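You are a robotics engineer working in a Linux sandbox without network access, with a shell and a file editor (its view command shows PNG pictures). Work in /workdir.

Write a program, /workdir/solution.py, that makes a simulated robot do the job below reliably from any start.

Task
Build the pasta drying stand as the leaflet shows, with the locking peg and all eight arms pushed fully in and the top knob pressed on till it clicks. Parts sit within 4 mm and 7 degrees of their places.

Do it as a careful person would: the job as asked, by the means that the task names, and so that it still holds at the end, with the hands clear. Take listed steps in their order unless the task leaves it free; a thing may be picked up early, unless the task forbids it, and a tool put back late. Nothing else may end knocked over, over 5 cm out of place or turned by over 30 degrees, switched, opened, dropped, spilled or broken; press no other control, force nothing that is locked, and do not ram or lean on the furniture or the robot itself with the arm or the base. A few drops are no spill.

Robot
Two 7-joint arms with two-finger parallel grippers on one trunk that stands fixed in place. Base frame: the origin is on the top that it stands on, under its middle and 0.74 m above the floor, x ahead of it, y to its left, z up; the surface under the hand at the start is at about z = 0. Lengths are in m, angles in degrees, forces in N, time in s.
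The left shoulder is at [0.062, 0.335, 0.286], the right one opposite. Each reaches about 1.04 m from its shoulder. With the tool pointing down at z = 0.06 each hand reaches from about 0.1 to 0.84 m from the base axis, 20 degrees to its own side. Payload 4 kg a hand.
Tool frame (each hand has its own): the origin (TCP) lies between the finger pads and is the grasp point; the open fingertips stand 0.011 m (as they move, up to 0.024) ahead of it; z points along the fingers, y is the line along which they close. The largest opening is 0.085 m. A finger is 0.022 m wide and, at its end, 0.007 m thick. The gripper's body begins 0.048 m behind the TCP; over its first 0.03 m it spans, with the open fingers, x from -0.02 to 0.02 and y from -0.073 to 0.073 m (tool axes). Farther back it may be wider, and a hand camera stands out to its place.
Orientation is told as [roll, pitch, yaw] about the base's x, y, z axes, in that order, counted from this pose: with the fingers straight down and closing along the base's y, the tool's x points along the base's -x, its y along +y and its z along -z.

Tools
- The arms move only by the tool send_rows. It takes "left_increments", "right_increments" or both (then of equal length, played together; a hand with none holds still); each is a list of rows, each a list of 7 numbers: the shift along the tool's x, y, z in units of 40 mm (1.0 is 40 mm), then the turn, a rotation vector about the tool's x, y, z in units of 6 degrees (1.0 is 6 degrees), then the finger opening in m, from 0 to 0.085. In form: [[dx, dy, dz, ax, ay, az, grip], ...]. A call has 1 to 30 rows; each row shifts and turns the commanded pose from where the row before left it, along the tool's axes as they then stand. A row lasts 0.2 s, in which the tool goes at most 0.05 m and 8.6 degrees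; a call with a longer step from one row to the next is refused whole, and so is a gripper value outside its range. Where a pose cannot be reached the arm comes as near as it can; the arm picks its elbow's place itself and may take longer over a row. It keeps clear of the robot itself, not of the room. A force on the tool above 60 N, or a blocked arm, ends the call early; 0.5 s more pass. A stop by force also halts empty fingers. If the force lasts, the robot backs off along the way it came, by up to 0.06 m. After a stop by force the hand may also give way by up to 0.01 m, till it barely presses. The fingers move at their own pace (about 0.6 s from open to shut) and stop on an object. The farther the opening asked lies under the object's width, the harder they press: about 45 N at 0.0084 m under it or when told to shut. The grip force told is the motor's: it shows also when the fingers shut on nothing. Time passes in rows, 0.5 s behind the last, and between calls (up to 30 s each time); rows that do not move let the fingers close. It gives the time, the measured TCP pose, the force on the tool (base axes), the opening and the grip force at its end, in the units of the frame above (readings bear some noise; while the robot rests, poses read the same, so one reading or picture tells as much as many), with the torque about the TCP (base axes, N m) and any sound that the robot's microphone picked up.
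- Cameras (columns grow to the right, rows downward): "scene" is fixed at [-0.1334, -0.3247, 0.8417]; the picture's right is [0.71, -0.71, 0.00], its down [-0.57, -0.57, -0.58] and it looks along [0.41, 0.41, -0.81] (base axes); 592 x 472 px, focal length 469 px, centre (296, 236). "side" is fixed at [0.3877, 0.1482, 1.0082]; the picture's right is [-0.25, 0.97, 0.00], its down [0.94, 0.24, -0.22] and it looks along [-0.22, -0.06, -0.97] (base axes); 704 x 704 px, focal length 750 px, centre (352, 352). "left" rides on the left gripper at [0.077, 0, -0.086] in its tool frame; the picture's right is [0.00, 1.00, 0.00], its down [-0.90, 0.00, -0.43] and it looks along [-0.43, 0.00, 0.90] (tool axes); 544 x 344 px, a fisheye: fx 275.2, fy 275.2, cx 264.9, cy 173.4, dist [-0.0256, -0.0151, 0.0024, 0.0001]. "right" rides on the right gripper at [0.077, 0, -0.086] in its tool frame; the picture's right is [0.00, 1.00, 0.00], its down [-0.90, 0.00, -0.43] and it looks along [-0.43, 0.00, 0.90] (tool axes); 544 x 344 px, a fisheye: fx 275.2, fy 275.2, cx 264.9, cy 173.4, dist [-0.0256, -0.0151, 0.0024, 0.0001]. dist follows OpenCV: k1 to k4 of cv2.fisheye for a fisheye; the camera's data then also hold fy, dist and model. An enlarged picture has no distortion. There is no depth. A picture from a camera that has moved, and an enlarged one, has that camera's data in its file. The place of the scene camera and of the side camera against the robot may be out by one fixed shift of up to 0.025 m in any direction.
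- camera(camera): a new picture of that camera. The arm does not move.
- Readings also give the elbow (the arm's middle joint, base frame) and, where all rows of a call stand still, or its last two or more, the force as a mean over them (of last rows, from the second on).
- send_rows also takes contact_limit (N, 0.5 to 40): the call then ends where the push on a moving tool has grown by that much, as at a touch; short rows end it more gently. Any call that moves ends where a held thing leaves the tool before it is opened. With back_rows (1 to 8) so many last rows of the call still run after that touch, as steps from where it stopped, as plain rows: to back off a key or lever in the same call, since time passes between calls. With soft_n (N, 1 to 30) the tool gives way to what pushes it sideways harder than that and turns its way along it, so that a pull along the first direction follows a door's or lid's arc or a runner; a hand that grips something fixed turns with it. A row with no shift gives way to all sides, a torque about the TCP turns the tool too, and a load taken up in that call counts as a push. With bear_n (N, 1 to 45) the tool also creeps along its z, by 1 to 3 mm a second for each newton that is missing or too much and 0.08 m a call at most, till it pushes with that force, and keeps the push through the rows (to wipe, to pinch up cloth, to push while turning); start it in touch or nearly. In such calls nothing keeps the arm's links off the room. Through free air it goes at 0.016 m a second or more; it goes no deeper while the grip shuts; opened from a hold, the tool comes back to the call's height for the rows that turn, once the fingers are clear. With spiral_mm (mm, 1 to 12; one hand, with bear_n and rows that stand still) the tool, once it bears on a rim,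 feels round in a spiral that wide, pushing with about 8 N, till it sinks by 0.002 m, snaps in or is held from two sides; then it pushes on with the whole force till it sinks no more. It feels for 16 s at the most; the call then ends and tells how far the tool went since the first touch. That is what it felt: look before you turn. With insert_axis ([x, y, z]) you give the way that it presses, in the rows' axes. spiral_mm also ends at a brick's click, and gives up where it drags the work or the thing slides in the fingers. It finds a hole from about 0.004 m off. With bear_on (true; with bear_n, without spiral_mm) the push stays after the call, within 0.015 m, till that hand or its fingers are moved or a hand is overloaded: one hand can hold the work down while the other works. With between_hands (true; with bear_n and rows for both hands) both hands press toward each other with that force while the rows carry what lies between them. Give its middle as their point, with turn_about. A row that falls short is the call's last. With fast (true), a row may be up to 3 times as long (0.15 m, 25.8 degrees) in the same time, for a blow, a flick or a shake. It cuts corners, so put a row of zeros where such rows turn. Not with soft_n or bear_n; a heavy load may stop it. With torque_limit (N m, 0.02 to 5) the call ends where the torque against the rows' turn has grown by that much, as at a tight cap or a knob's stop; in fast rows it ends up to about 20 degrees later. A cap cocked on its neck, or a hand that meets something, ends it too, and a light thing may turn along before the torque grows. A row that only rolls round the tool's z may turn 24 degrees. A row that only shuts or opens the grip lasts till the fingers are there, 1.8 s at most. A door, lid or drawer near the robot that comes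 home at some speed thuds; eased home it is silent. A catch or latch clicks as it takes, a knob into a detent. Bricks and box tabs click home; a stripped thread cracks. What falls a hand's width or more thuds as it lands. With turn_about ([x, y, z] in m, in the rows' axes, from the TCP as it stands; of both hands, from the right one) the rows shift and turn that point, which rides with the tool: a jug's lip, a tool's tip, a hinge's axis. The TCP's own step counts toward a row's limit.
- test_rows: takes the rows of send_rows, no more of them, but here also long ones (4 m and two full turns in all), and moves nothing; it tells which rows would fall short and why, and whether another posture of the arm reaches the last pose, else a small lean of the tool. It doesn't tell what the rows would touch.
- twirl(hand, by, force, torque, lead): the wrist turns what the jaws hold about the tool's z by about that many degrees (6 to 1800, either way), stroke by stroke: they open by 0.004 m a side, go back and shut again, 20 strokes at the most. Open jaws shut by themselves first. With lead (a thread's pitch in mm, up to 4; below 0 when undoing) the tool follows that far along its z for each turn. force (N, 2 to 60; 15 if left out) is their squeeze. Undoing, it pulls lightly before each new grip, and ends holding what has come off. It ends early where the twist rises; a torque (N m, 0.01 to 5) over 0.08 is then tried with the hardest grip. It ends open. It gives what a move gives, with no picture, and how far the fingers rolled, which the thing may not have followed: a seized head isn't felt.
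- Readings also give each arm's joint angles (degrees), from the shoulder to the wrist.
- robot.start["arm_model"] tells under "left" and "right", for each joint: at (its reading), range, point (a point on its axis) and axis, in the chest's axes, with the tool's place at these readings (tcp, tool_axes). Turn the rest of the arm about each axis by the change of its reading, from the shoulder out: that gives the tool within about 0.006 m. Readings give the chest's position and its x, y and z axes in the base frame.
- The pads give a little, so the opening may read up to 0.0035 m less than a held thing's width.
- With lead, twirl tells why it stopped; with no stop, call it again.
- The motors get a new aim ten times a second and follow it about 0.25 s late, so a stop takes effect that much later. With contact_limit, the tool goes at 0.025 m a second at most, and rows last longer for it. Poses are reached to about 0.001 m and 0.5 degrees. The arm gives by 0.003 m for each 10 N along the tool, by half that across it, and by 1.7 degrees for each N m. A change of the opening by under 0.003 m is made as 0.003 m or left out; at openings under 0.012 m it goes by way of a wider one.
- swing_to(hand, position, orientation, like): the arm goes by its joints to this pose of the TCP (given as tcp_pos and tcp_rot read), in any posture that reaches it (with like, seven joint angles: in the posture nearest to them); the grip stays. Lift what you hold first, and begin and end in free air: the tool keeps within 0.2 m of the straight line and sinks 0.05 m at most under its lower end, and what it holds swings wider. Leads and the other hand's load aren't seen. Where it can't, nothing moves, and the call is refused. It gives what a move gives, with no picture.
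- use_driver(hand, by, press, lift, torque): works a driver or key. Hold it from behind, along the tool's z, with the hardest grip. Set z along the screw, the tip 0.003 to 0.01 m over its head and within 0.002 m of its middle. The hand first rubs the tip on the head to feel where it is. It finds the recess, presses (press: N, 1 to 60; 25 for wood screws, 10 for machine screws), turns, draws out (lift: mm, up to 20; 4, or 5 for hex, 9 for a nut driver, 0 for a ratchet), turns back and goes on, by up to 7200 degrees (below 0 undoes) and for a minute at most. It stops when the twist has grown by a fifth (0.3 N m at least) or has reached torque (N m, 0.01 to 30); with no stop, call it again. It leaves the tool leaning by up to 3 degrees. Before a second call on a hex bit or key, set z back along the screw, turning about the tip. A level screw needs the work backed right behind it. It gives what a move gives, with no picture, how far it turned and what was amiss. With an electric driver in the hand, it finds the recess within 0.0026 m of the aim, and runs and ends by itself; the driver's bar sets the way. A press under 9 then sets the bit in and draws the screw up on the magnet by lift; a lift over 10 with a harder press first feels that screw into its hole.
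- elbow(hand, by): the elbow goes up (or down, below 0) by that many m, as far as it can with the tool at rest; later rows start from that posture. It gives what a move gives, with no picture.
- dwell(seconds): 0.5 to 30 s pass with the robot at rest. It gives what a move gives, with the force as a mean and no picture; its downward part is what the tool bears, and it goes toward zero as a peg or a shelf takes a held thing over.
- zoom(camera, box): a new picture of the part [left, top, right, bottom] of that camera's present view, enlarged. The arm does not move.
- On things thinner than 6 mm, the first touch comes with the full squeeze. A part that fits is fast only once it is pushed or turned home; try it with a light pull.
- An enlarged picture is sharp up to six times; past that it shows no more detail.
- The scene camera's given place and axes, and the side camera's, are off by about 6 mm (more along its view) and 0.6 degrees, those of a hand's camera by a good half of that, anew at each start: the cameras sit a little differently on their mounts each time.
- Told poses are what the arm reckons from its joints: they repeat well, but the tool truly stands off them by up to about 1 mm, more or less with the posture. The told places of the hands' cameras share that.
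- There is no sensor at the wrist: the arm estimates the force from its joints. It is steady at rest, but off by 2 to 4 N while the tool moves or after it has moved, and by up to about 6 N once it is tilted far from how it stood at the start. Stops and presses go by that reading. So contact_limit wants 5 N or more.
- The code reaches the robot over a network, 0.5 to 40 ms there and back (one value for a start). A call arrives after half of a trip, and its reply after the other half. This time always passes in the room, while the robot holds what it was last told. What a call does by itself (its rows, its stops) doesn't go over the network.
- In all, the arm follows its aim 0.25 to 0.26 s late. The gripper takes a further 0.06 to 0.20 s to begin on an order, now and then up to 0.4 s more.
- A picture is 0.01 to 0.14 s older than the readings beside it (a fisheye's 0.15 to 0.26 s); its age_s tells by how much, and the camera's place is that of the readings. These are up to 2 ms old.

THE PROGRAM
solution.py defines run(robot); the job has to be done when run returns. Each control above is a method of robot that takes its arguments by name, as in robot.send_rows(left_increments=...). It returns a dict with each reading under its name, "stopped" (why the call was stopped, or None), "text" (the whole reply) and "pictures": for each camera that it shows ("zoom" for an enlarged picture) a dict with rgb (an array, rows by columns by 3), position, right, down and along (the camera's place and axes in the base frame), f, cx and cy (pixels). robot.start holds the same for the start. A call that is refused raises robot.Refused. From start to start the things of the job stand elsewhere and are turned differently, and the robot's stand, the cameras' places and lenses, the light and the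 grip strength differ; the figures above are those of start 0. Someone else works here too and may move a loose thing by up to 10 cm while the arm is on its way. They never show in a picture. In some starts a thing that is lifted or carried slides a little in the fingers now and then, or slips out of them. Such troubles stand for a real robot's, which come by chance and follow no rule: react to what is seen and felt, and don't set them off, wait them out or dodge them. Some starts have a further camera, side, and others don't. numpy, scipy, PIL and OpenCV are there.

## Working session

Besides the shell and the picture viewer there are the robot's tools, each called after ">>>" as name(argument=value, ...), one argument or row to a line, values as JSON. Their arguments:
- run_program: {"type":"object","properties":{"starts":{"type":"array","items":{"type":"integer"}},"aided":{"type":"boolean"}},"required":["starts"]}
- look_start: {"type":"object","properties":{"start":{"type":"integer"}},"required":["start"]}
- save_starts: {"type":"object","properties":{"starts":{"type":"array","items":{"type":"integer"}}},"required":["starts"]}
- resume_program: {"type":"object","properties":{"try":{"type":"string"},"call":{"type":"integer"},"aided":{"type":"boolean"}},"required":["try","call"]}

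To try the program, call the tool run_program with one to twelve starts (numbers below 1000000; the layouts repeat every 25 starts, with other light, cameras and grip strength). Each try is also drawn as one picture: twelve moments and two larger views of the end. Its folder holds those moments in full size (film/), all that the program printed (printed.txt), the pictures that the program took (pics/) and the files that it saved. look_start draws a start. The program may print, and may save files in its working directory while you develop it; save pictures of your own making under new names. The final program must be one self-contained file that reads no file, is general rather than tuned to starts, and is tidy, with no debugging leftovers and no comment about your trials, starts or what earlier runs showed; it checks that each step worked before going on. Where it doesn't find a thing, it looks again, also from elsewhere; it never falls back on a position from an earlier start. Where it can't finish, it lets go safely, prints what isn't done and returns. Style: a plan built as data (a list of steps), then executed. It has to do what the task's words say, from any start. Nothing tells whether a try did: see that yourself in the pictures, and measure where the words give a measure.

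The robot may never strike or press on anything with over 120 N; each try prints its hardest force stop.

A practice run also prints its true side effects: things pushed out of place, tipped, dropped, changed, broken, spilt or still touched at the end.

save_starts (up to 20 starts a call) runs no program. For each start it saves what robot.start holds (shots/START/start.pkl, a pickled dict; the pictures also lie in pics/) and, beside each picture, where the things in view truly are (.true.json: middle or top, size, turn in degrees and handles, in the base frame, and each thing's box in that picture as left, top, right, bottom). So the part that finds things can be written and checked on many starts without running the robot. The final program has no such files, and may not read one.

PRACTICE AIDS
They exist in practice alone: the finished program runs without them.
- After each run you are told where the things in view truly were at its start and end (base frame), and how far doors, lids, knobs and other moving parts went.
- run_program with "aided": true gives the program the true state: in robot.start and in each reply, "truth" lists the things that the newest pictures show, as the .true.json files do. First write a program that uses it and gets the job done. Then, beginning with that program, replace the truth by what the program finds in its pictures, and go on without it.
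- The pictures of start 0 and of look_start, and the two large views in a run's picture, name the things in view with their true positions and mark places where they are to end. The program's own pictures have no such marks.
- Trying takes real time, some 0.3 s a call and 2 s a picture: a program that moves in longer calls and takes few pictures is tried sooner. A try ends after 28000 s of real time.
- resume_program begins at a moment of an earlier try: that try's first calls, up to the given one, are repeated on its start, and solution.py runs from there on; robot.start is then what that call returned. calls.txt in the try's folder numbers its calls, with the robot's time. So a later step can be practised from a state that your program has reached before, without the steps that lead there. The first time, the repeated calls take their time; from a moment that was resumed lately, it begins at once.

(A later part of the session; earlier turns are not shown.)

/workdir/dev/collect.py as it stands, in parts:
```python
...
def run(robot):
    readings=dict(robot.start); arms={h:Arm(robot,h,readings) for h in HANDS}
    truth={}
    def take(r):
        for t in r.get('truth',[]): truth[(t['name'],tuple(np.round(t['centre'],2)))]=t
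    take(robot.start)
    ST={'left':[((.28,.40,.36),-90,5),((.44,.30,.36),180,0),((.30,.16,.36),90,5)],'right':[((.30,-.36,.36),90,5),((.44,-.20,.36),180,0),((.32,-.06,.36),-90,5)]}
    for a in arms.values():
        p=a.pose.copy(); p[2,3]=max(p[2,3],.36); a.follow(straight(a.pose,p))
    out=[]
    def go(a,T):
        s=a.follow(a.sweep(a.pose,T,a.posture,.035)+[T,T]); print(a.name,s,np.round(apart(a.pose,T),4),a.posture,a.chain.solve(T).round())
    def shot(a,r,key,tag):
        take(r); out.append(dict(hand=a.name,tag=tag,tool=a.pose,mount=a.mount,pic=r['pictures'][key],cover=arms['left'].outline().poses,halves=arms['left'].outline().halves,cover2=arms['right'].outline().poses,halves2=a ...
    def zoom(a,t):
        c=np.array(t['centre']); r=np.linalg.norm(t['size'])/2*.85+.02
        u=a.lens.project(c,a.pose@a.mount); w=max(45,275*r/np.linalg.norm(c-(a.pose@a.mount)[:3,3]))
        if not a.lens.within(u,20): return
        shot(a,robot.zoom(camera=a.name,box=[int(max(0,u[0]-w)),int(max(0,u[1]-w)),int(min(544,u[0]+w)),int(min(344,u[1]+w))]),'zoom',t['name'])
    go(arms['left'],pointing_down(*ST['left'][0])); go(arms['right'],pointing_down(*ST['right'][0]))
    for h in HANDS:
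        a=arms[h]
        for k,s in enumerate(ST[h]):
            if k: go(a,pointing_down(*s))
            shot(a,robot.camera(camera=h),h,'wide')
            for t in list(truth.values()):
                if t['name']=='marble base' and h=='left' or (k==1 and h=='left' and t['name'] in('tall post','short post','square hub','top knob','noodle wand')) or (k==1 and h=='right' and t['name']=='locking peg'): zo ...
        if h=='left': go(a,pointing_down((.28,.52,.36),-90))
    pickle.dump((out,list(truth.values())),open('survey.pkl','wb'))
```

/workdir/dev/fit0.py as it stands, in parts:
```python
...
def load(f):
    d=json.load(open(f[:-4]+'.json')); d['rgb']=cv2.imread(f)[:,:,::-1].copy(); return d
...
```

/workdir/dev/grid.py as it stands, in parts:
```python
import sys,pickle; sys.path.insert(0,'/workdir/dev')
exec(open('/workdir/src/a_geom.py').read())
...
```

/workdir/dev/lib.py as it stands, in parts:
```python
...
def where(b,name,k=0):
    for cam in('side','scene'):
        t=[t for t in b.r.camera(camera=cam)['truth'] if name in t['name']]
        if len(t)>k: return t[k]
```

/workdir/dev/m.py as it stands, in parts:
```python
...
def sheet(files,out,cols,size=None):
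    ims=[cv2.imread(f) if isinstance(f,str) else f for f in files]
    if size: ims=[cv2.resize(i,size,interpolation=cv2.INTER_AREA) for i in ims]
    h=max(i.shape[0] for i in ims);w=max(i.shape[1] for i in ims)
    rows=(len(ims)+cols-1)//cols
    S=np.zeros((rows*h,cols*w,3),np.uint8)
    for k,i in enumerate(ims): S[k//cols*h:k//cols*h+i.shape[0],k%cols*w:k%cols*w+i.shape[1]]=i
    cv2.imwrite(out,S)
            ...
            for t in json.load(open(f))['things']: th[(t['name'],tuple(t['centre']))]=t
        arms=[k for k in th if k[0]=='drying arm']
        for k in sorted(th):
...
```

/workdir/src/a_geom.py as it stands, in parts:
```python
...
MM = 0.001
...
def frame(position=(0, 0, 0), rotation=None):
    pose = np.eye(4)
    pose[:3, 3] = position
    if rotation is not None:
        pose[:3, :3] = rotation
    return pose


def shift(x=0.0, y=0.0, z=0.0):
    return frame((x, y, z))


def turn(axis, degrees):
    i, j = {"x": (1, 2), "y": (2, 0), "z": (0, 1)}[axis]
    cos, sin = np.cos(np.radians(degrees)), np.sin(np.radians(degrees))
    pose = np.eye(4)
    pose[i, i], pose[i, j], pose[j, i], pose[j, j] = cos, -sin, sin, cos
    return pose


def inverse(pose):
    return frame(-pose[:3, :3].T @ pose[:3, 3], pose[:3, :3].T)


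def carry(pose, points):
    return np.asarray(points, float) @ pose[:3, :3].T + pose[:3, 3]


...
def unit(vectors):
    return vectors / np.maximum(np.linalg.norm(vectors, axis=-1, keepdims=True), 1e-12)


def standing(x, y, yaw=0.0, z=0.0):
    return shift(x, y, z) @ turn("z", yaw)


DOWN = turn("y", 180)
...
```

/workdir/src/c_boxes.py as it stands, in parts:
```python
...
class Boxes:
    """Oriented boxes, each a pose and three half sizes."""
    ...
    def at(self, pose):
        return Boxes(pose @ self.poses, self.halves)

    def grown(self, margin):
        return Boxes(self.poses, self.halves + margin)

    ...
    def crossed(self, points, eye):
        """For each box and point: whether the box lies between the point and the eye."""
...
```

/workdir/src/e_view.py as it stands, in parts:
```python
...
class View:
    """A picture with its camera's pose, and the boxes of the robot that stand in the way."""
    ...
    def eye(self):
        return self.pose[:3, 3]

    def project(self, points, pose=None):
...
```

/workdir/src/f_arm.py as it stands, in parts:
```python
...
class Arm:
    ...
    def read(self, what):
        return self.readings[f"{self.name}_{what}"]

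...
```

View /tmp/a.png

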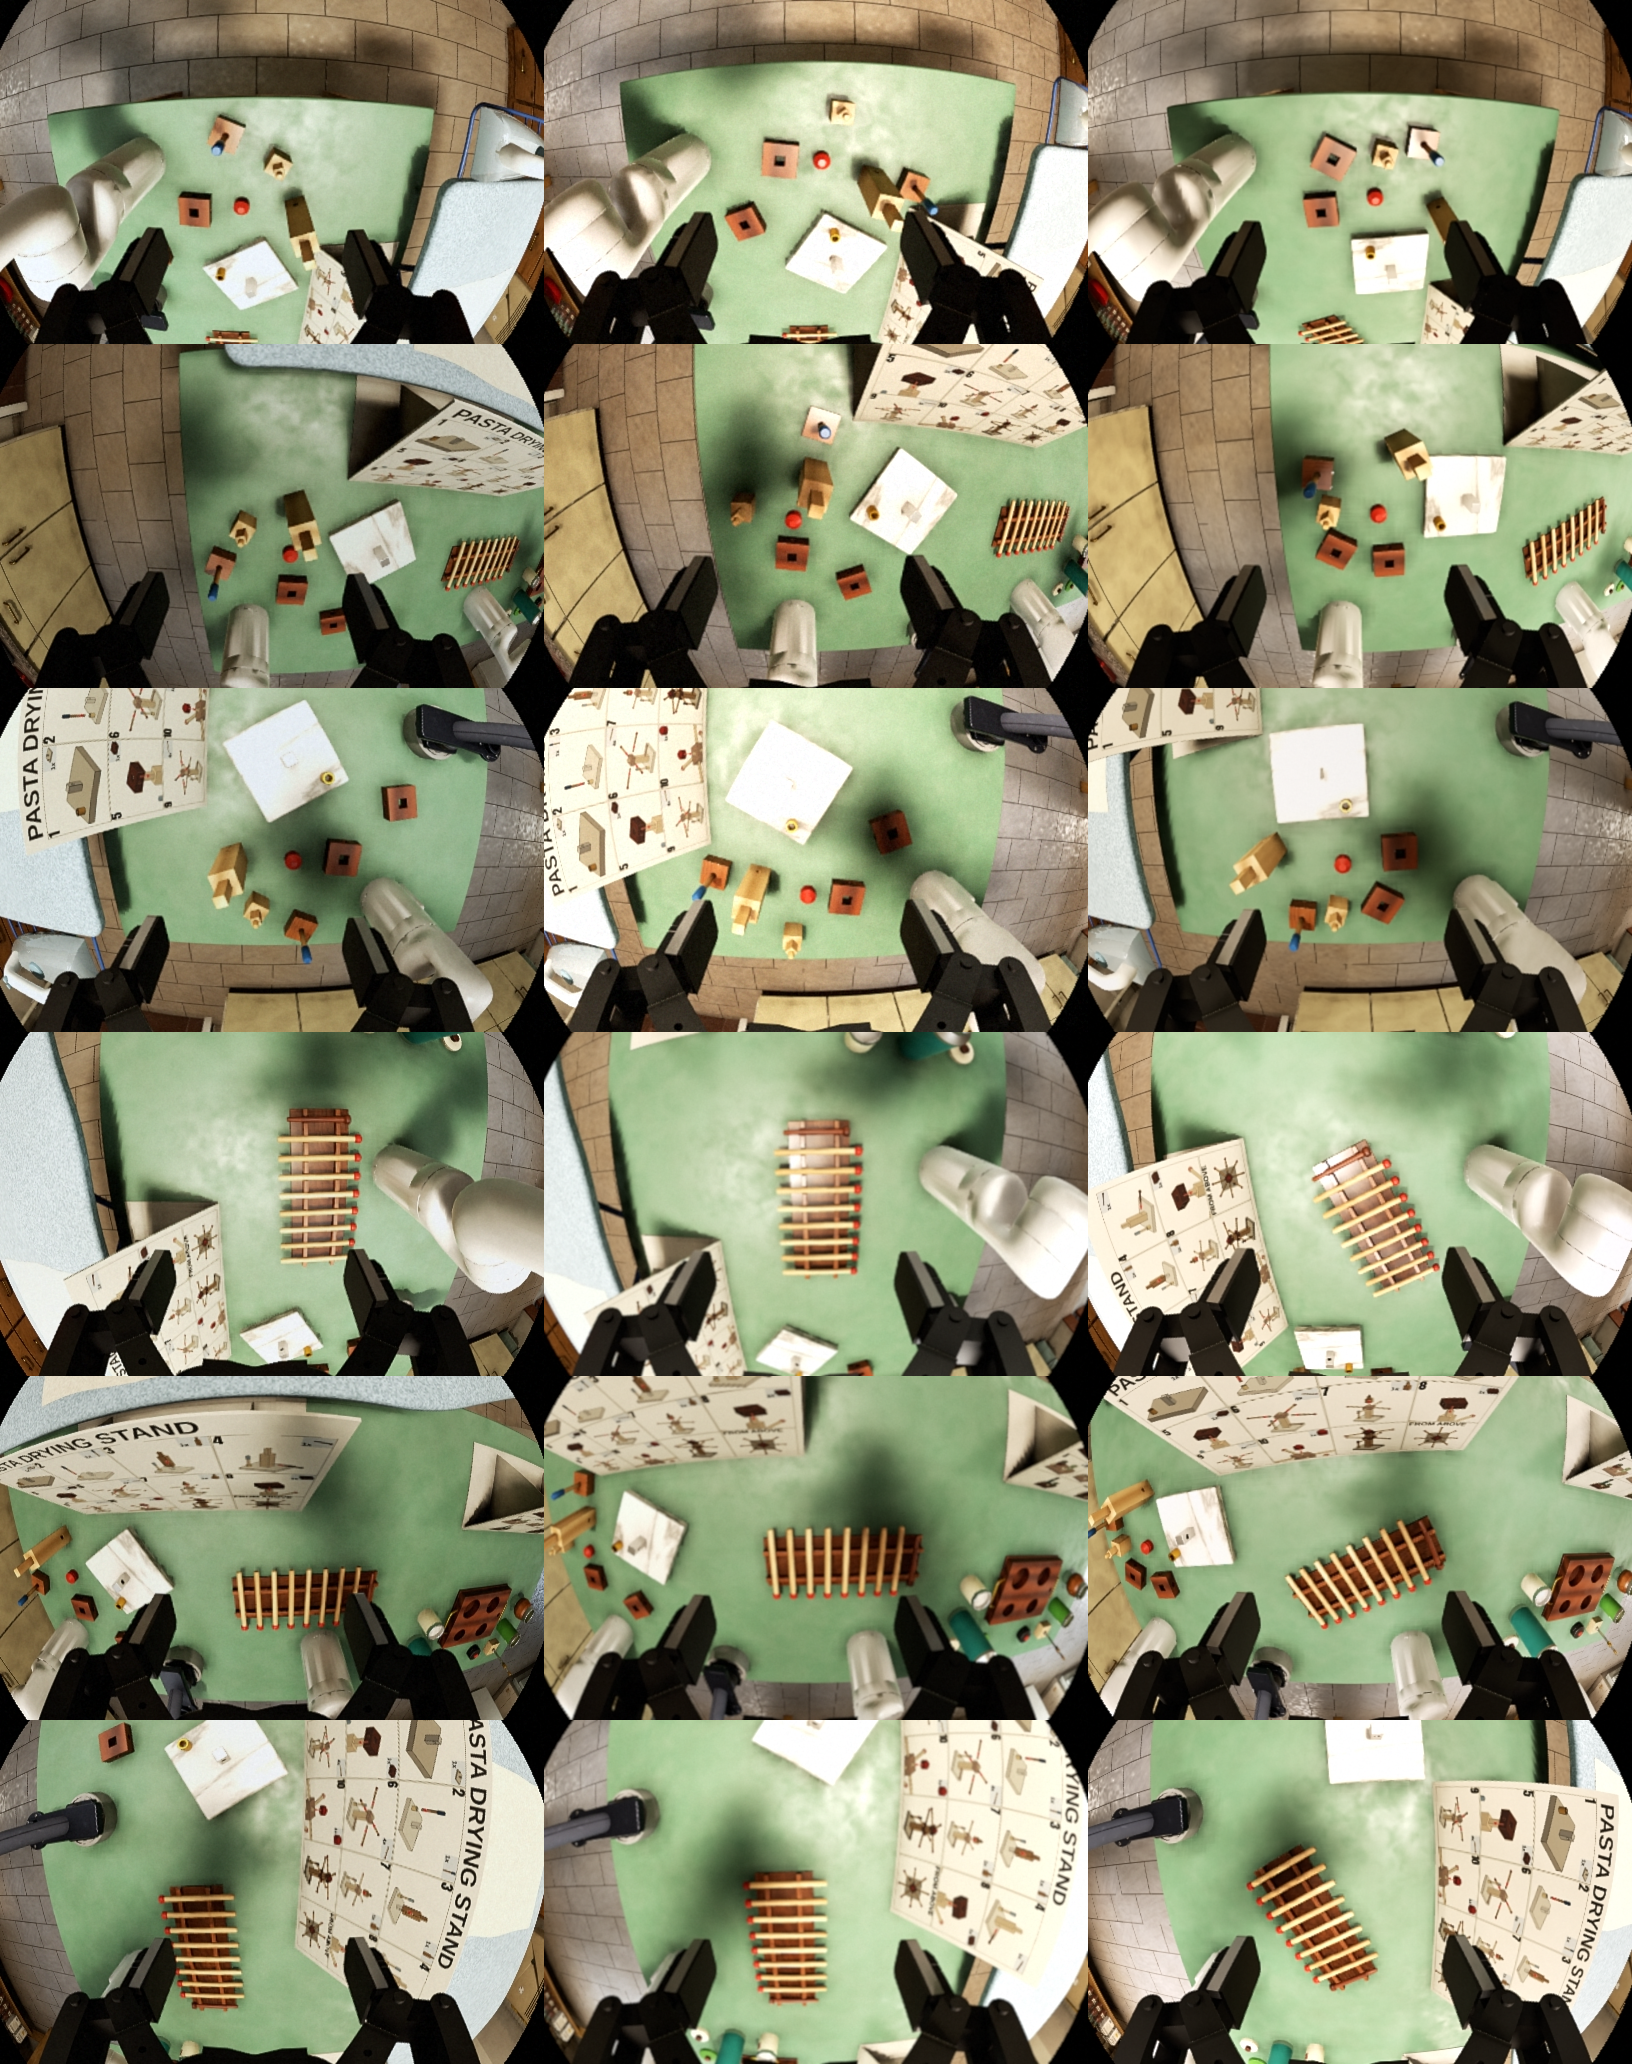

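```bash
cd /workdir; git init -q 2>/dev/null; cp src/b_shapes.py dev/b_shapes_old.py; git mv -k src/c_boxes.py src/b_boxes.py 2>/dev/null; [ -f src/c_boxes.py ] && mv src/c_boxes.py src/b_boxes.py; rm src/b_shapes.py
cat > src/c_shapes.py <<'EOF'


# ---------------------------------------------------------------- solids
# Each has a pose on its part, a colour, a box round it, points of its skin with their normals,
# and edges(eye): points on the edges seen from an eye, with the edges' directions.

class Block:
    """A box with rounded edges, standing on the origin of its pose. Sizes in mm."""

    def __init__(self, size, colour, pose=np.eye(4), bevel=0.6):
        half, self.bevel = np.array(size) * MM / 2, bevel * MM
        self.pose, self.colour, self.box = pose @ shift(z=half[2]), colour, Boxes(np.eye(4), half)
        samples, skin, axes = [], [], np.eye(3)
        for axis, a, b in itertools.product(range(3), (-1, 1), (-1, 1)):
            one, two = a * axes[(axis + 1) % 3], b * axes[(axis + 2) % 3]
            for t in np.linspace(-0.85, 0.85, int(np.clip(half[axis] / 0.002, 5, 20))):
                samples.append(((one + two) * (half - self.bevel) + axes[axis] * t * half, axes[axis], one, two))
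            for t, (normal, other) in itertools.product((-0.7, 0, 0.7), ((one, two), (two, one))):
                skin.append(((normal + axes[axis] * t) * half + other * np.maximum(half - 0.003, 0), normal))
        self.samples, self.skin = np.swapaxes(samples, 0, 1), np.swapaxes(skin, 0, 1)

    def edges(self, eye):
        points, along, first, second = self.samples
        sight = unit(eye - points)
        one, two = (first * sight).sum(1) > 0.02, (second * sight).sum(1) > 0.02
        outward = unit(np.cross(along, sight))
        outward *= np.sign((outward * (first + second)).sum(1))[:, None]
        outward[one & two] = unit(first + second)[one & two]
        return (points + self.bevel * outward)[one | two], along[one | two]


class Turned:
    """A convex solid of revolution about the z of its pose, from (radius, height) pairs in mm."""

    def __init__(self, profile, colour, pose=np.eye(4)):
        self.pose, self.colour, self.profile = pose, colour, np.array(profile, float) * MM
        radius, low, high = self.profile[:, 0].max(), self.profile[0, 1], self.profile[-1, 1]
        self.box = Boxes(shift(z=(low + high) / 2), (radius, radius, (high - low) / 2))
        step = np.diff(self.profile, axis=0)
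        self.slopes = np.r_[[[0, -1]], unit(np.c_[step[:, 1], -step[:, 0]]), [[0, 1]]]
        angles = np.linspace(0, 2 * np.pi, 24, endpoint=False)
        self.spokes = np.c_[np.cos(angles), np.sin(angles), 0 * angles]
        skin = [((0, 0, low), (0, 0, -1)), ((0, 0, high), (0, 0, 1))] * 2
        for height in np.linspace(low + 0.004, high - 0.004, 2 + int((high - low) / 0.03)):
            skin += [(spoke * np.interp(height, *self.profile.T[::-1]) + (0, 0, height), spoke)
                     for spoke in self.spokes[::3]]
        self.skin = np.swapaxes(skin, 0, 1)

    def edges(self, eye):
        points, along = [], []
        for k, (radius, height) in enumerate(self.profile):
            ring = self.spokes * radius + [0, 0, height]
            below, above = (((self.spokes * slope[0] + [0, 0, slope[1]]) * (eye - ring)).sum(1) > 0
                            for slope in self.slopes[k:k + 2])
            seen = below | above if k in (0, len(self.profile) - 1) else below ^ above
            points.append(ring[seen])
            along.append(np.cross([0, 0, 1], self.spokes[seen]))
        for slope, low, high in zip(self.slopes[1:-1], self.profile, self.profile[1:]):
            cos = (low[0] - slope[1] * (eye[2] - low[1]) / slope[0]) / max(np.hypot(*eye[:2]), 1e-6)
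            if high[1] - low[1] < 0.004 or abs(cos) >= 1:
                continue
            count = int(np.clip((high[1] - low[1]) / 0.003, 3, 30))
            radius, height = np.linspace(low, high, count + 2)[1:-1].T
            for angle in np.arctan2(eye[1], eye[0]) + np.arccos(cos) * np.array([-1, 1]):
                spoke = np.array([np.cos(angle), np.sin(angle), 0])
                points.append(np.outer(radius, spoke) + np.outer(height, [0, 0, 1]))
                along.append(np.tile(spoke * -slope[1] + [0, 0, slope[0]], (count, 1)))
        return np.concatenate(points), np.concatenate(along)


class Mouth:
    """The rim of a round or square hole that opens toward the z of its pose. Width in mm."""

    colour, box, skin = None, Boxes(), np.empty((2, 0, 3))

    def __init__(self, width, pose, square=False):
        self.pose = pose
        angles = np.repeat(np.arange(4) * np.pi / 2, 5) if square else np.arange(16) * np.pi / 8
        spokes = np.c_[np.cos(angles), np.sin(angles), 0 * angles]
        self.along = np.cross([0, 0, 1], spokes)
        aside = np.tile(np.linspace(-0.75, 0.75, 5), 4)[:, None] if square else 0
        self.points = (spokes + aside * self.along) * width * MM / 2

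    def edges(self, eye):
        seen = unit(eye - self.points)[:, 2] > 0.25
        return self.points[seen], self.along[seen]


class Shape:
    """Solids that belong together, each with its pose in the shape's frame."""

    def __init__(self, *solids, members=()):
        self.solids = [(solid, solid.pose) for solid in solids]
        self.solids += [(solid, pose @ inner) for shape, pose in members for solid, inner in shape.solids]
        self.boxes = sum((solid.box.at(pose) for solid, pose in self.solids), Boxes())
        self.owners = np.array([k for k, (solid, _) in enumerate(self.solids) if solid.colour is not None])
        corners = self.boxes.corners().reshape(-1, 3)
        self.middle = (corners.min(0) + corners.max(0)) / 2
        self.radius = np.linalg.norm(corners - self.middle, axis=1).max()

    def edges(self, eye):
        """Points and directions of the edges that the shape does not hide from the eye itself."""
        found = []
        for k, (solid, pose) in enumerate(self.solids):
            points, along = solid.edges(carry(inverse(pose), eye))
            found.append((carry(pose, points), along @ pose[:3, :3].T, np.full(len(points), k)))
        points, along, owners = map(np.concatenate, zip(*found))
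        seen = ~(self.boxes.crossed(points, eye) & (self.owners[:, None] != owners)).any(0)
        return points[seen], along[seen]

    def flanks(self, rest):
        """For the shape at rest: points just inside and just outside its flanks, and their colours."""
        inside, outside, colours = [], [], []
        for solid, pose in self.solids:
            points, normals = carry(rest @ pose, solid.skin[0]), solid.skin[1] @ (rest @ pose)[:3, :3].T
            upright = np.abs(normals[:, 2]) < 0.5
            reach = max(0.004, 0.06 * self.radius) if solid.colour == WHITE else 0.004
            inside += list((points - 0.7 * reach * normals)[upright])
            outside += list((points + 1.1 * reach * normals)[upright])
            colours += [solid.colour] * upright.sum()
        return np.array(inside), np.array(outside), np.array(colours)
EOF
cat > src/c_z_parts.py <<'EOF'


# ---------------------------------------------------------------- the parts
# A part's z runs up from the end that goes in first; x is square to its faces.

GREEN, WHITE, BEECH, WALNUT, RED, BLUE, BLACK = range(7)


def up(height):
    return shift(z=height * MM)


def sideways(yaw, distance, height):
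    """A frame whose z points outward, level, at a distance from the axis (mm)."""
    return turn("z", yaw) @ shift(distance * MM, 0, height * MM) @ turn("y", 90)


def lying(height, middle, roll=0, slope=0):
    """A part on its side, its axis at a height (mm) and its point at `middle` (mm) over the origin."""
    return up(height) @ turn("y", 90 - slope) @ up(-middle) @ turn("z", roll)


def turns(count):
    return [turn("z", 360 * k / count) for k in range(count)]


@dataclass
class Grip:
    """The pads close round the point at `height` on the axis, with the grasp point `back` behind it (mm)."""

    height: float
    back: float
    width: float
    leans: tuple
    yaws: tuple = (0,)

    def tool(self, yaw, lean):
        return turn("z", yaw) @ up(self.height) @ turn("y", lean) @ DOWN @ up(-self.back)


@dataclass(eq=False)
class Kind:
    """A sort of thing: its shape, the ways it can rest on the table, and how it may be held and turned."""

    name: str
    shape: Shape
    rests: list = field(default_factory=lambda: [np.eye(4)])
    grips: tuple = ()
    alike: list = field(default_factory=lambda: turns(1))
    round: bool = False


CUP = shift(-0.052, -0.040)
UPRIGHT, ASLANT, ACROSS = (0, -15, 15, -30, 30, -45, 45), (45, -45, 60, -60, 75, 90), (90, 80, 100, 70, 110, 60, 120, 50)

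BASE = Kind("marble base", Shape(
    Block((150, 150, 21), WHITE, up(3), bevel=3), Block((18, 18, 44), WHITE, up(24), bevel=0.8),
    Turned([(9.3, 24), (9.3, 47), (8.3, 48)], BEECH, CUP), Mouth(10.8, CUP @ up(48)),
    *(Mouth(8.6, sideways(yaw, 9, 53)) for yaw in (0, 180))))
WAND = Kind("noodle wand", Shape(
    Turned([(5, 0), (5, 79)], WALNUT), Turned([(7.2, 79), (7.2, 109), (5.6, 112)], BLUE)),
    [up(6), lying(5.9, 56, slope=1.6)],
    (Grip(96, 10, 14.4, UPRIGHT), Grip(92, 19.5, 14.4, ASLANT)), turns(24), True)
TALL_POST = Kind("tall post", Shape(
    Block((38, 38, 125), BEECH), Block((16, 16, 48), BEECH, up(125)),
    *(Mouth(9.4, sideways(yaw, 19, 29)) for yaw in (0, 180))),
    [np.eye(4), lying(19, 80), lying(19, 80, roll=90)],
    (Grip(149, 6, 16, UPRIGHT, (0, 90)), Grip(85, 14, 38, ASLANT, (0, 90))), turns(2))
SHORT_POST = Kind("short post", Shape(
    Block((34, 34, 46), BEECH), Block((16, 16, 27), BEECH, up(46) @ turn("z", 45)),
    Turned([(5, 73), (5, 84.8), (3.8, 86)], BEECH)),
    [np.eye(4), lying(17, 35)],
    (Grip(33, 12, 34, UPRIGHT), Grip(28, 15, 34, ASLANT)), turns(4))
HUB = Kind("hub", Shape(
    Block((58, 58, 28), WALNUT), Mouth(17, up(28), square=True), Mouth(17, DOWN, square=True),
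    *(Mouth(10.4, sideways(yaw, 29, 14)) for yaw in (0, 90, 180, 270))),
    [np.eye(4), lying(29, 14)],
    (Grip(18, 10, 58, UPRIGHT), Grip(14, 8, 58, ASLANT)),
    turns(4) + [pose @ up(28) @ DOWN for pose in turns(4)])
KNOB = Kind("top knob", Shape(Turned([(14.2, 0), (14.2, 20), (6, 28)], RED)),
            [np.eye(4), lying(14.2, 12), up(28) @ DOWN],
            (Grip(13, 14, 28.4, (0,)), Grip(14, 18, 28.4, UPRIGHT + ASLANT)), turns(24), True)
ARM = Kind("drying arm", Shape(
    Turned([(3.5, 0), (5, 1.6), (5, 129)], BEECH), Turned([(5, 129), (7.2, 132.6), (7.2, 138), (4.3, 141)], RED)),
    [lying(6.1, 70.5, slope=0.9), lying(20.5, 70.5), lying(30.1, 70.5, slope=0.9)],
    (Grip(72, 16, 10, ACROSS), Grip(72, 20, 10, ACROSS), Grip(72, 22, 10, ACROSS)), turns(24), True)
PEG = Kind("locking peg", Shape(
    Turned([(2.7, 0), (4, 1.5), (4, 25)], WALNUT), Turned([(4.8, 25), (4.8, 92)], WALNUT),
    Turned([(4.8, 92), (8.3, 97), (8.3, 102), (6, 104)], WALNUT)),
    [lying(6.2, 52, slope=2.4), lying(20.5, 52), lying(30.2, 52, slope=2.4)],
    (Grip(56, 16, 9.6, ACROSS), Grip(60, 20, 9.6, ACROSS), Grip(60, 22, 9.6, ACROSS)), turns(24), True)
WAND_BLOCK = Kind("wand's block", Shape(Block((48, 48, 30), WALNUT)), alike=turns(4))
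RACK = Kind("rack", Shape(
    Block((84, 300, 6), WALNUT), *(Block((8, 300, 10), WALNUT, shift(x, 0, 0.006)) for x in (-0.025, 0.025))))
LEAFLET = Kind("leaflet", Shape(Block((3, 400, 300), WHITE, turn("y", 25))))
EOF
cat > dev/base.py <<'EOF'
import sys,pickle,glob,time,os; sys.path.insert(0,'/workdir/dev')
for _f in sorted(glob.glob('/workdir/src/*.py')): exec(compile(open(_f).read(),_f,'exec'))
from m import sheet
np.set_printoptions(precision=2,suppress=True,linewidth=170)
KN={'marble base':BASE,'tall post':TALL_POST,'short post':SHORT_POST,'square hub':HUB,'top knob':KNOB,'noodle wand':WAND,'drying arm':ARM,'locking peg':PEG}
def true_pose(t):
    k=KN[t['name']]; x,y,z=t['centre']
    if k in(ARM,PEG): return standing(x,y,t['yaw'])@lying(20.5,70.5 if k is ARM else 52)
    return standing(x,y,t['yaw'],.006 if k is WAND else 0)
def survey(s):
    out,tr=pickle.load(open(glob.glob(f'/workdir/runs/015_start{s}/survey.pkl')[0],'rb')); V=[]
    for o in out:
        cov=Boxes(o['cover'],o['halves'])+Boxes(o['cover2'],o['halves2']); own=0 if o['hand']=='left' else len(o['cover'])
        cov=cov[[i for i in range(len(cov.halves)) if i not in range(own+7,own+12)]]
        v=View(o['pic'],o['tool']@o['mount'],cov); v.tag=o['tag']; v.hand=o['hand']; v.tool=o['tool']; v.mount=o['mount']; V.append(v)
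    return V,[(KN[t['name']],true_pose(t)) for t in tr if t['name'] in KN]
STARTS=(2,3,4,7,26,30,31,34)
def draw(v,items,scale=1,col=(255,255,0)):
    im=cv2.resize(v.rgb[:,:,::-1],None,fx=scale,fy=scale,interpolation=cv2.INTER_CUBIC)
    for sh,p in items:
        pts=carry(p,sh.edges(carry(inverse(p),v.eye))[0]); pts=pts[~v.cover.crossed(pts,v.eye).any(0)]
        for u in v.project(pts):
            if np.abs(u).max()<2000: cv2.circle(im,tuple(((u*scale-.5)*16).astype(int).tolist()),14,col,-1,cv2.LINE_AA,4)
    return im
EOF
cat > /tmp/t.py <<'EOF'
exec(open('/workdir/dev/base.py').read())
V,T=survey(7); W=[v for v in V if v.tag=='wide']
# orthophotos on the table plane
ims=[]
for v,z in((W[5],0),(W[4],0),(W[2],0),(W[5],.27)):
    X,Y=np.meshgrid(np.arange(.1,.8,.0015),np.arange(.5,-.55,-.0015)); u=v.project(np.dstack([X,Y,0*X+z])).astype(np.float32)-.5
    im=cv2.remap(v.rgb[:,:,::-1],u[...,0],u[...,1],cv2.INTER_CUBIC)
    for x in np.arange(.1,.8,.1): k=int((x-.1)/.0015); cv2.line(im,(k,0),(k,999),(255,0,0)); cv2.putText(im,'%.1f'%x,(k,12),0,.4,(0,0,255))
    for y in np.arange(.5,-.55,-.1): k=int((.5-y)/.0015); cv2.line(im,(0,k),(999,k),(255,0,0)); cv2.putText(im,'%.1f'%y,(0,k),0,.4,(0,0,255))
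    ims.append(im)
sheet(ims,'/tmp/a.png',4)
EOF
python3 /tmp/t.py
```

```text
(no output)
```

View /tmp/a.png

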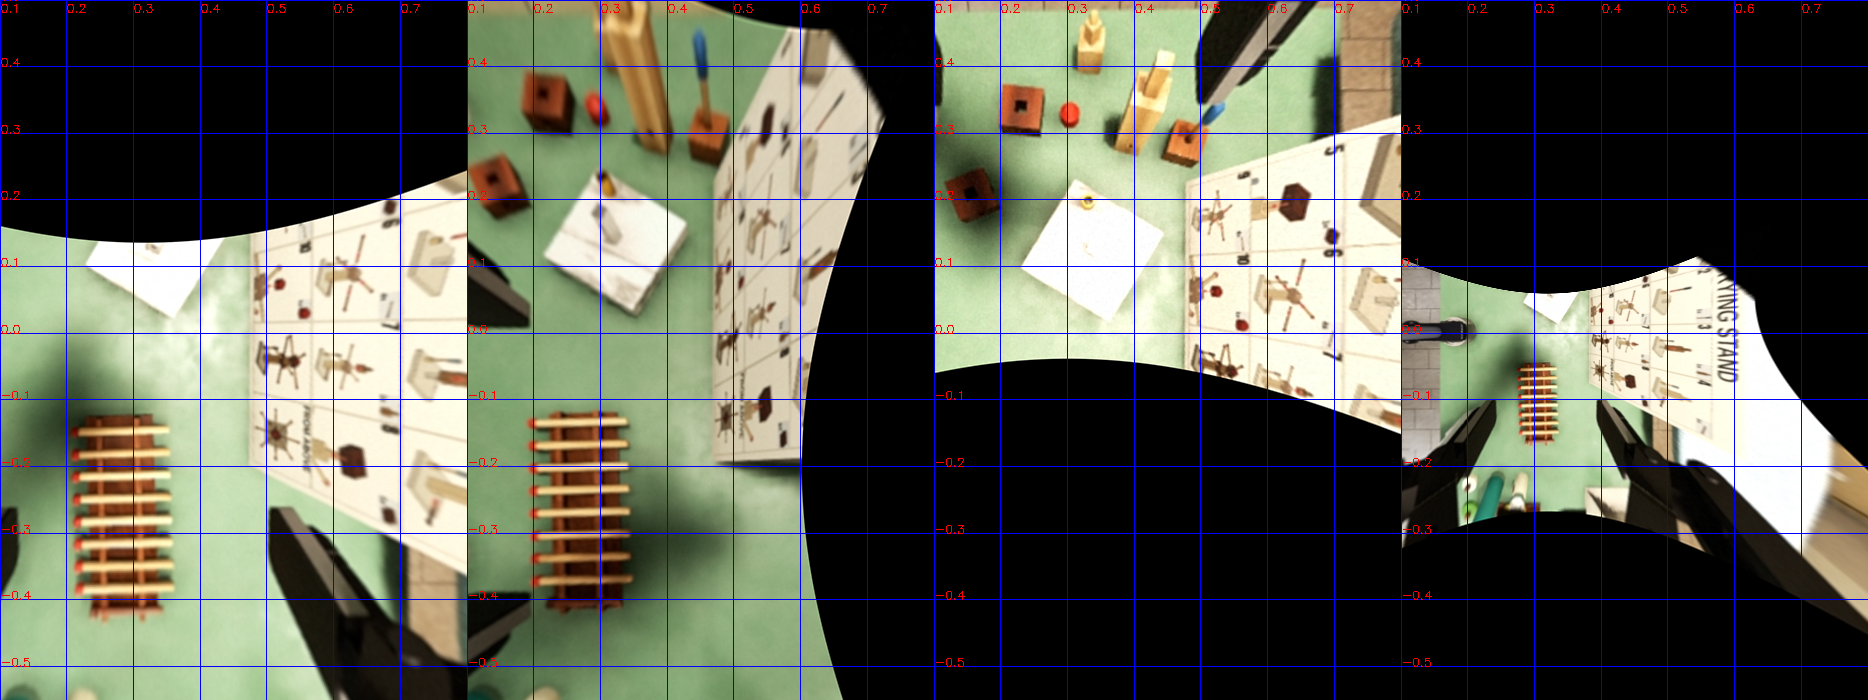

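```bash
cd /workdir; sed -i 's/Block((3, 400, 300), WHITE/Block((3, 420, 297), WHITE/; s/(84, 300, 6)/(86, 290, 6)/; s/(8, 300, 10)/(8, 290, 10)/' src/c_z_parts.py
cat > dev/col.py <<'EOF'
exec(open('/workdir/dev/base.py').read())
def rays(v):
    U=np.dstack(np.meshgrid(np.arange(v.size[0])+.5,np.arange(v.size[1])+.5)).reshape(-1,2); q=(U-v.centre)/v.focal
    if v.fisheye is None: d=np.c_[q,np.ones(len(q))]
    else:
        th=np.linspace(0,1.4,200); r=np.linalg.norm(q,axis=1)+1e-9; a=np.interp(r,th*np.polyval([*v.fisheye[::-1],1],th**2),th); d=np.c_[q/r[:,None]*np.sin(a)[:,None],np.cos(a)]
    return unit(d@v.pose[:3,:3].T)
def labels(v,T):
    d=rays(v); t=np.where(d[:,2]<-.1,-v.eye[2]/np.minimum(d[:,2],-.1),5); P=v.eye+d*t[:,None]
    lab=np.where((P[:,0]>.08)&(P[:,0]<.42)&(P[:,1]>-.45)&(P[:,1]<.42),GREEN,-1); best=t.copy()
    arms=[p for k,p in T if k is ARM]; c=np.mean([carry(p,(0,0,.0705)) for p in arms],0)
    items=[(k.shape,p) for k,p in T]+[(WAND_BLOCK.shape,shift(z=-.006)@p) for k,p in T if k is WAND]
    ry=np.degrees(np.arctan2(-arms[0][1,2],-arms[0][0,2])); items.append((RACK.shape,standing(c[0],c[1],ry)@shift(y=-.016)))
    for sh,p in items:
        B=sh.boxes.at(p)
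        for j,k in enumerate(sh.owners):
            s=sh.solids[k][0]; R=B.poses[j,:3,:3]; o=(v.eye-B.poses[j,:3,3])@R; r=d@R; h=B.halves[j]
            for grow,val in((h+.004,-1),(h*([.7,.7,1] if isinstance(s,Turned) else 1)-.002,s.colour)):
                a=(-np.sign(r)*grow-o)/r; b=(np.sign(r)*grow-o)/r; e=a.max(1); hit=(e<b.min(1))&(e>0)
                if val<0: m=hit&(e<best); lab[m]=-1; best[m]=e[m]
                else: lab[m&hit]=val if not(sh is BASE.shape and s.colour==BEECH) else -1
    for k in range(len(v.cover.halves)): lab[v.cover[k].grown(.01).crossed(v.eye+d*best[:,None],v.eye)[0]]=-1
    return lab.reshape(v.size[::-1])
if __name__=='__main__':
  D=[]
  for s in STARTS:
    V,T=survey(s)
    for v in V:
        L=labels(v,T); lg=np.log(cv2.GaussianBlur(v.rgb.astype(np.float32),(0,0),.8)+12); F=np.dstack([lg[...,0]-lg[...,1],lg[...,2]-lg[...,1],lg.mean(2)])
        D.append((s,v.hand,v.tag,F[L>=0],L[L>=0]))
    print(s,[np.median(F[L==0],0) for ss,h,t,F,L in D if ss==s and t=='wide'][::2],[np.median(F[L==0],0) for ss,h,t,F,L in D if ss==s and t!='wide'][:2])
  pickle.dump(D,open('/tmp/col.pkl','wb'))
  C=[(0,200,0),(255,255,255),(0,220,255),(30,90,170),(0,0,255),(255,100,0)]
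  ims=[np.zeros((600,600,3),np.uint8) for _ in range(3)]
  for s,h,t,F,L in D:
    if not (L==0).sum()>100: continue
    F=F-np.median(F[L==0],0)
    for c in range(6):
        X=F[L==c]; X=X[np.random.permutation(len(X))[:60]]
        for x in X:
            ims[0 if t=='wide' else 1][int(np.clip(250-x[1]*250,0,599)),int(np.clip(100+x[0]*220,0,599))]=C[c]
            ims[2][int(np.clip(200-x[2]*150,0,599)),int(np.clip(100+x[0]*220,0,599))]=C[c]
  sheet([cv2.dilate(i,np.ones((2,2))) for i in ims],'/tmp/a.png',3)
EOF
python3 dev/col.py
```

```text
2 [array([-0.09, -0.17,  5.28], dtype=float32), array([-0.15, -0.23,  5.11], dtype=float32), array([-0.17, -0.3 ,  4.9 ], dtype=float32)] [array([-0.18, -0.3 ,  4.85], dtype=float32), array([-0.2 , -0.31,  4.83], dtype=float32)]
3 [array([-0.09, -0.21,  5.27], dtype=float32), array([-0.13, -0.25,  5.27], dtype=float32), array([-0.18, -0.38,  5.06], dtype=float32)] [array([-0.16, -0.34,  4.94], dtype=float32), array([-0.19, -0.35,  5.02], dtype=float32)]
4 [array([-0.12, -0.18,  5.09], dtype=float32), array([-0.15, -0.18,  5.16], dtype=float32), array([-0.15, -0.18,  5.27], dtype=float32)] [array([-0.22, -0.28,  4.68], dtype=float32), array([-0.23, -0.28,  4.72], dtype=float32)]
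7 [array([-0.07, -0.21,  5.35], dtype=float32), array([-0.11, -0.25,  5.32], dtype=float32), array([-0.18, -0.33,  4.97], dtype=float32)] [array([-0.13, -0.31,  4.96], dtype=float32), array([-0.16, -0.33,  5.07], dtype=float32)]
26 [array([-0.11, -0.26,  5.24], dtype=float32), array([-0.15, -0.29,  5.06], dtype=float32), array([-0.16, -0.27,  5.12], dtype=float32)] [array([-0.16, -0.32,  4.91], dtype=float32), array([-0.2 , -0.36,  4.78], dtype=float32)]
30 [array([-0.08, -0.21,  5.34], dtype=float32), array([-0.13, -0.27,  5.28], dtype=float32), array([-0.15, -0.25,  5.1 ], dtype=float32)] [array([-0.15, -0.32,  4.86], dtype=float32), array([-0.2 , -0.35,  4.89], dtype=float32)]
31 [array([-0.14, -0.15,  5.25], dtype=float32), array([-0.17, -0.16,  5.28], dtype=float32), array([-0.12, -0.17,  5.2 ], dtype=float32)] [array([-0.2 , -0.26,  4.78], dtype=float32), array([-0.24, -0.25,  4.85], dtype=float32)]
34 [array([-0.18, -0.28,  5.09], dtype=float32), array([-0.18, -0.26,  5.14], dtype=float32), array([-0.17, -0.2 ,  5.02], dtype=float32)] [array([-0.24, -0.33,  4.56], dtype=float32), array([-0.25, -0.33,  4.87], dtype=float32)]
```

View /tmp/a.png

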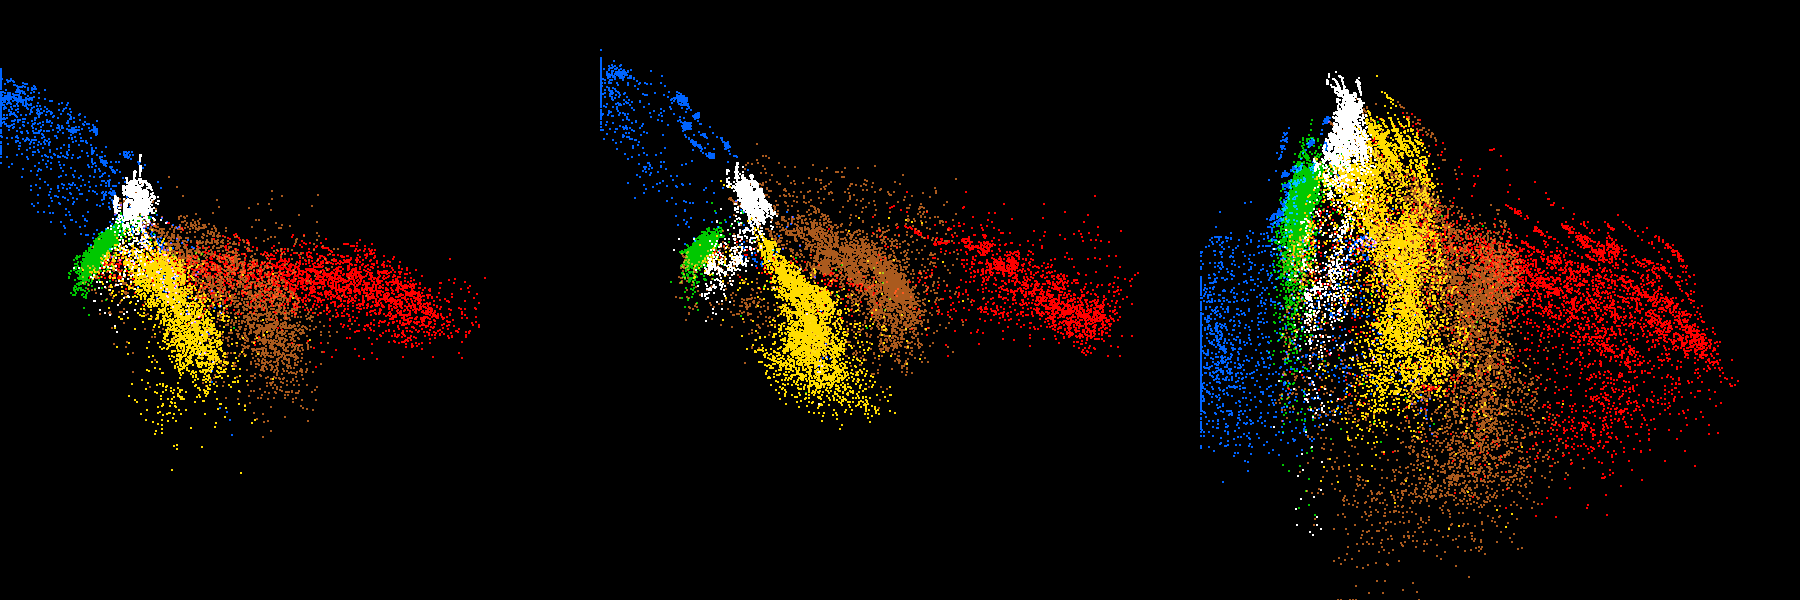

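```bash
cd /workdir; cat > dev/col2.py <<'EOF'
exec(open('/workdir/dev/base.py').read())
D=pickle.load(open('/tmp/col.pkl','rb')); rs=np.random.RandomState(0)
X=[[] for _ in range(6)]
for s,h,t,F,L in D:
    for c in range(6):
        x=F[L==c]
        if len(x)>30: X[c].append(x[rs.randint(len(x),size=150 if t!='wide' else 100)])
X=[np.concatenate(x) for x in X]
keep=[lambda x:x[:,0]<-.02,lambda x:(x[:,0]>-.08)&(x[:,0]<.2),lambda x:(x[:,0]>.03)&(x[:,0]<.6),lambda x:x[:,0]>.12,lambda x:x[:,0]>.7,lambda x:x[:,0]<-.15]
rows=[]
for c,K in enumerate((3,2,3,3,2,2)):
    x=X[c][keep[c](X[c])]; x=x+rs.randn(*x.shape)*[.035,.05,.12]
    o=np.argsort(x[:,2] if c<4 else x[:,0]); mu=np.array([x[i].mean(0) for i in np.array_split(o,K)]); sd=np.tile(x.std(0),(K,1)); w=np.ones(K)/K
    for it in range(60):
        p=w*np.exp(-.5*(((x[:,None]-mu)/sd)**2).sum(2))/sd.prod(1); r=p/(p.sum(1,keepdims=True)+.02); w=r.mean(0); mu=(r.T@x)/r.sum(0)[:,None]; sd=np.sqrt((r[:,:,None]*(x[:,None]-mu)**2).sum(0)/r.sum(0)[:,None])*1.03
    for k in range(K): rows.append((c,*mu[k],*sd[k])); print('    (%s, %.2f, %.2f, %.1f, %.2f, %.2f, %.2f),'%(('GREEN','WHITE','BEECH','WALNUT','RED','BLUE')[c],*mu[k],*sd[k]),round(w[k],2))
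R=np.array(rows)
for c in range(6):
    x=X[c]; p=(1+(((x[:,None]-R[:,1:4])/R[:,4:])**2).sum(2)/8)**-5.5/R[:,4:].prod(1); P=np.array([p[:,R[:,0]==k].sum(1) for k in range(6)]); print(c,(P/P.sum(0)).mean(1))
EOF
python3 dev/col2.py
```

```text
    (GREEN, -0.21, -0.39, 4.3, 0.05, 0.07, 0.42), 0.07
    (GREEN, -0.20, -0.31, 4.8, 0.05, 0.07, 0.21), 0.74
    (GREEN, -0.11, -0.20, 5.2, 0.06, 0.07, 0.18), 0.19
    (WHITE, 0.02, -0.28, 4.6, 0.07, 0.11, 0.42), 0.12
    (WHITE, 0.02, -0.06, 5.5, 0.04, 0.07, 0.17), 0.88
    (BEECH, 0.33, -0.75, 3.9, 0.11, 0.10, 0.32), 0.33
    (BEECH, 0.29, -0.57, 4.6, 0.07, 0.09, 0.31), 0.36
    (BEECH, 0.15, -0.36, 5.2, 0.07, 0.09, 0.20), 0.3
    (WALNUT, 0.51, -0.27, 3.0, 0.22, 0.16, 0.21), 0.13
    (WALNUT, 0.62, -0.52, 4.0, 0.11, 0.14, 0.46), 0.56
    (WALNUT, 0.35, -0.27, 4.8, 0.12, 0.11, 0.32), 0.3
    (RED, 1.07, -0.38, 4.3, 0.19, 0.11, 0.47), 0.62
    (RED, 1.46, -0.56, 4.0, 0.13, 0.09, 0.26), 0.38
    (BLUE, -0.60, 0.30, 3.9, 0.12, 0.10, 0.44), 0.57
    (BLUE, -0.26, 0.16, 4.6, 0.07, 0.14, 0.51), 0.42
0 [0.95 0.04 0.   0.   0.   0.  ]
1 [0.08 0.89 0.03 0.01 0.   0.  ]
2 [0.04 0.05 0.86 0.06 0.   0.  ]
3 [0.05 0.05 0.1  0.77 0.03 0.  ]
4 [0.02 0.02 0.04 0.18 0.73 0.  ]
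5 [0.02 0.16 0.04 0.03 0.   0.75]
```

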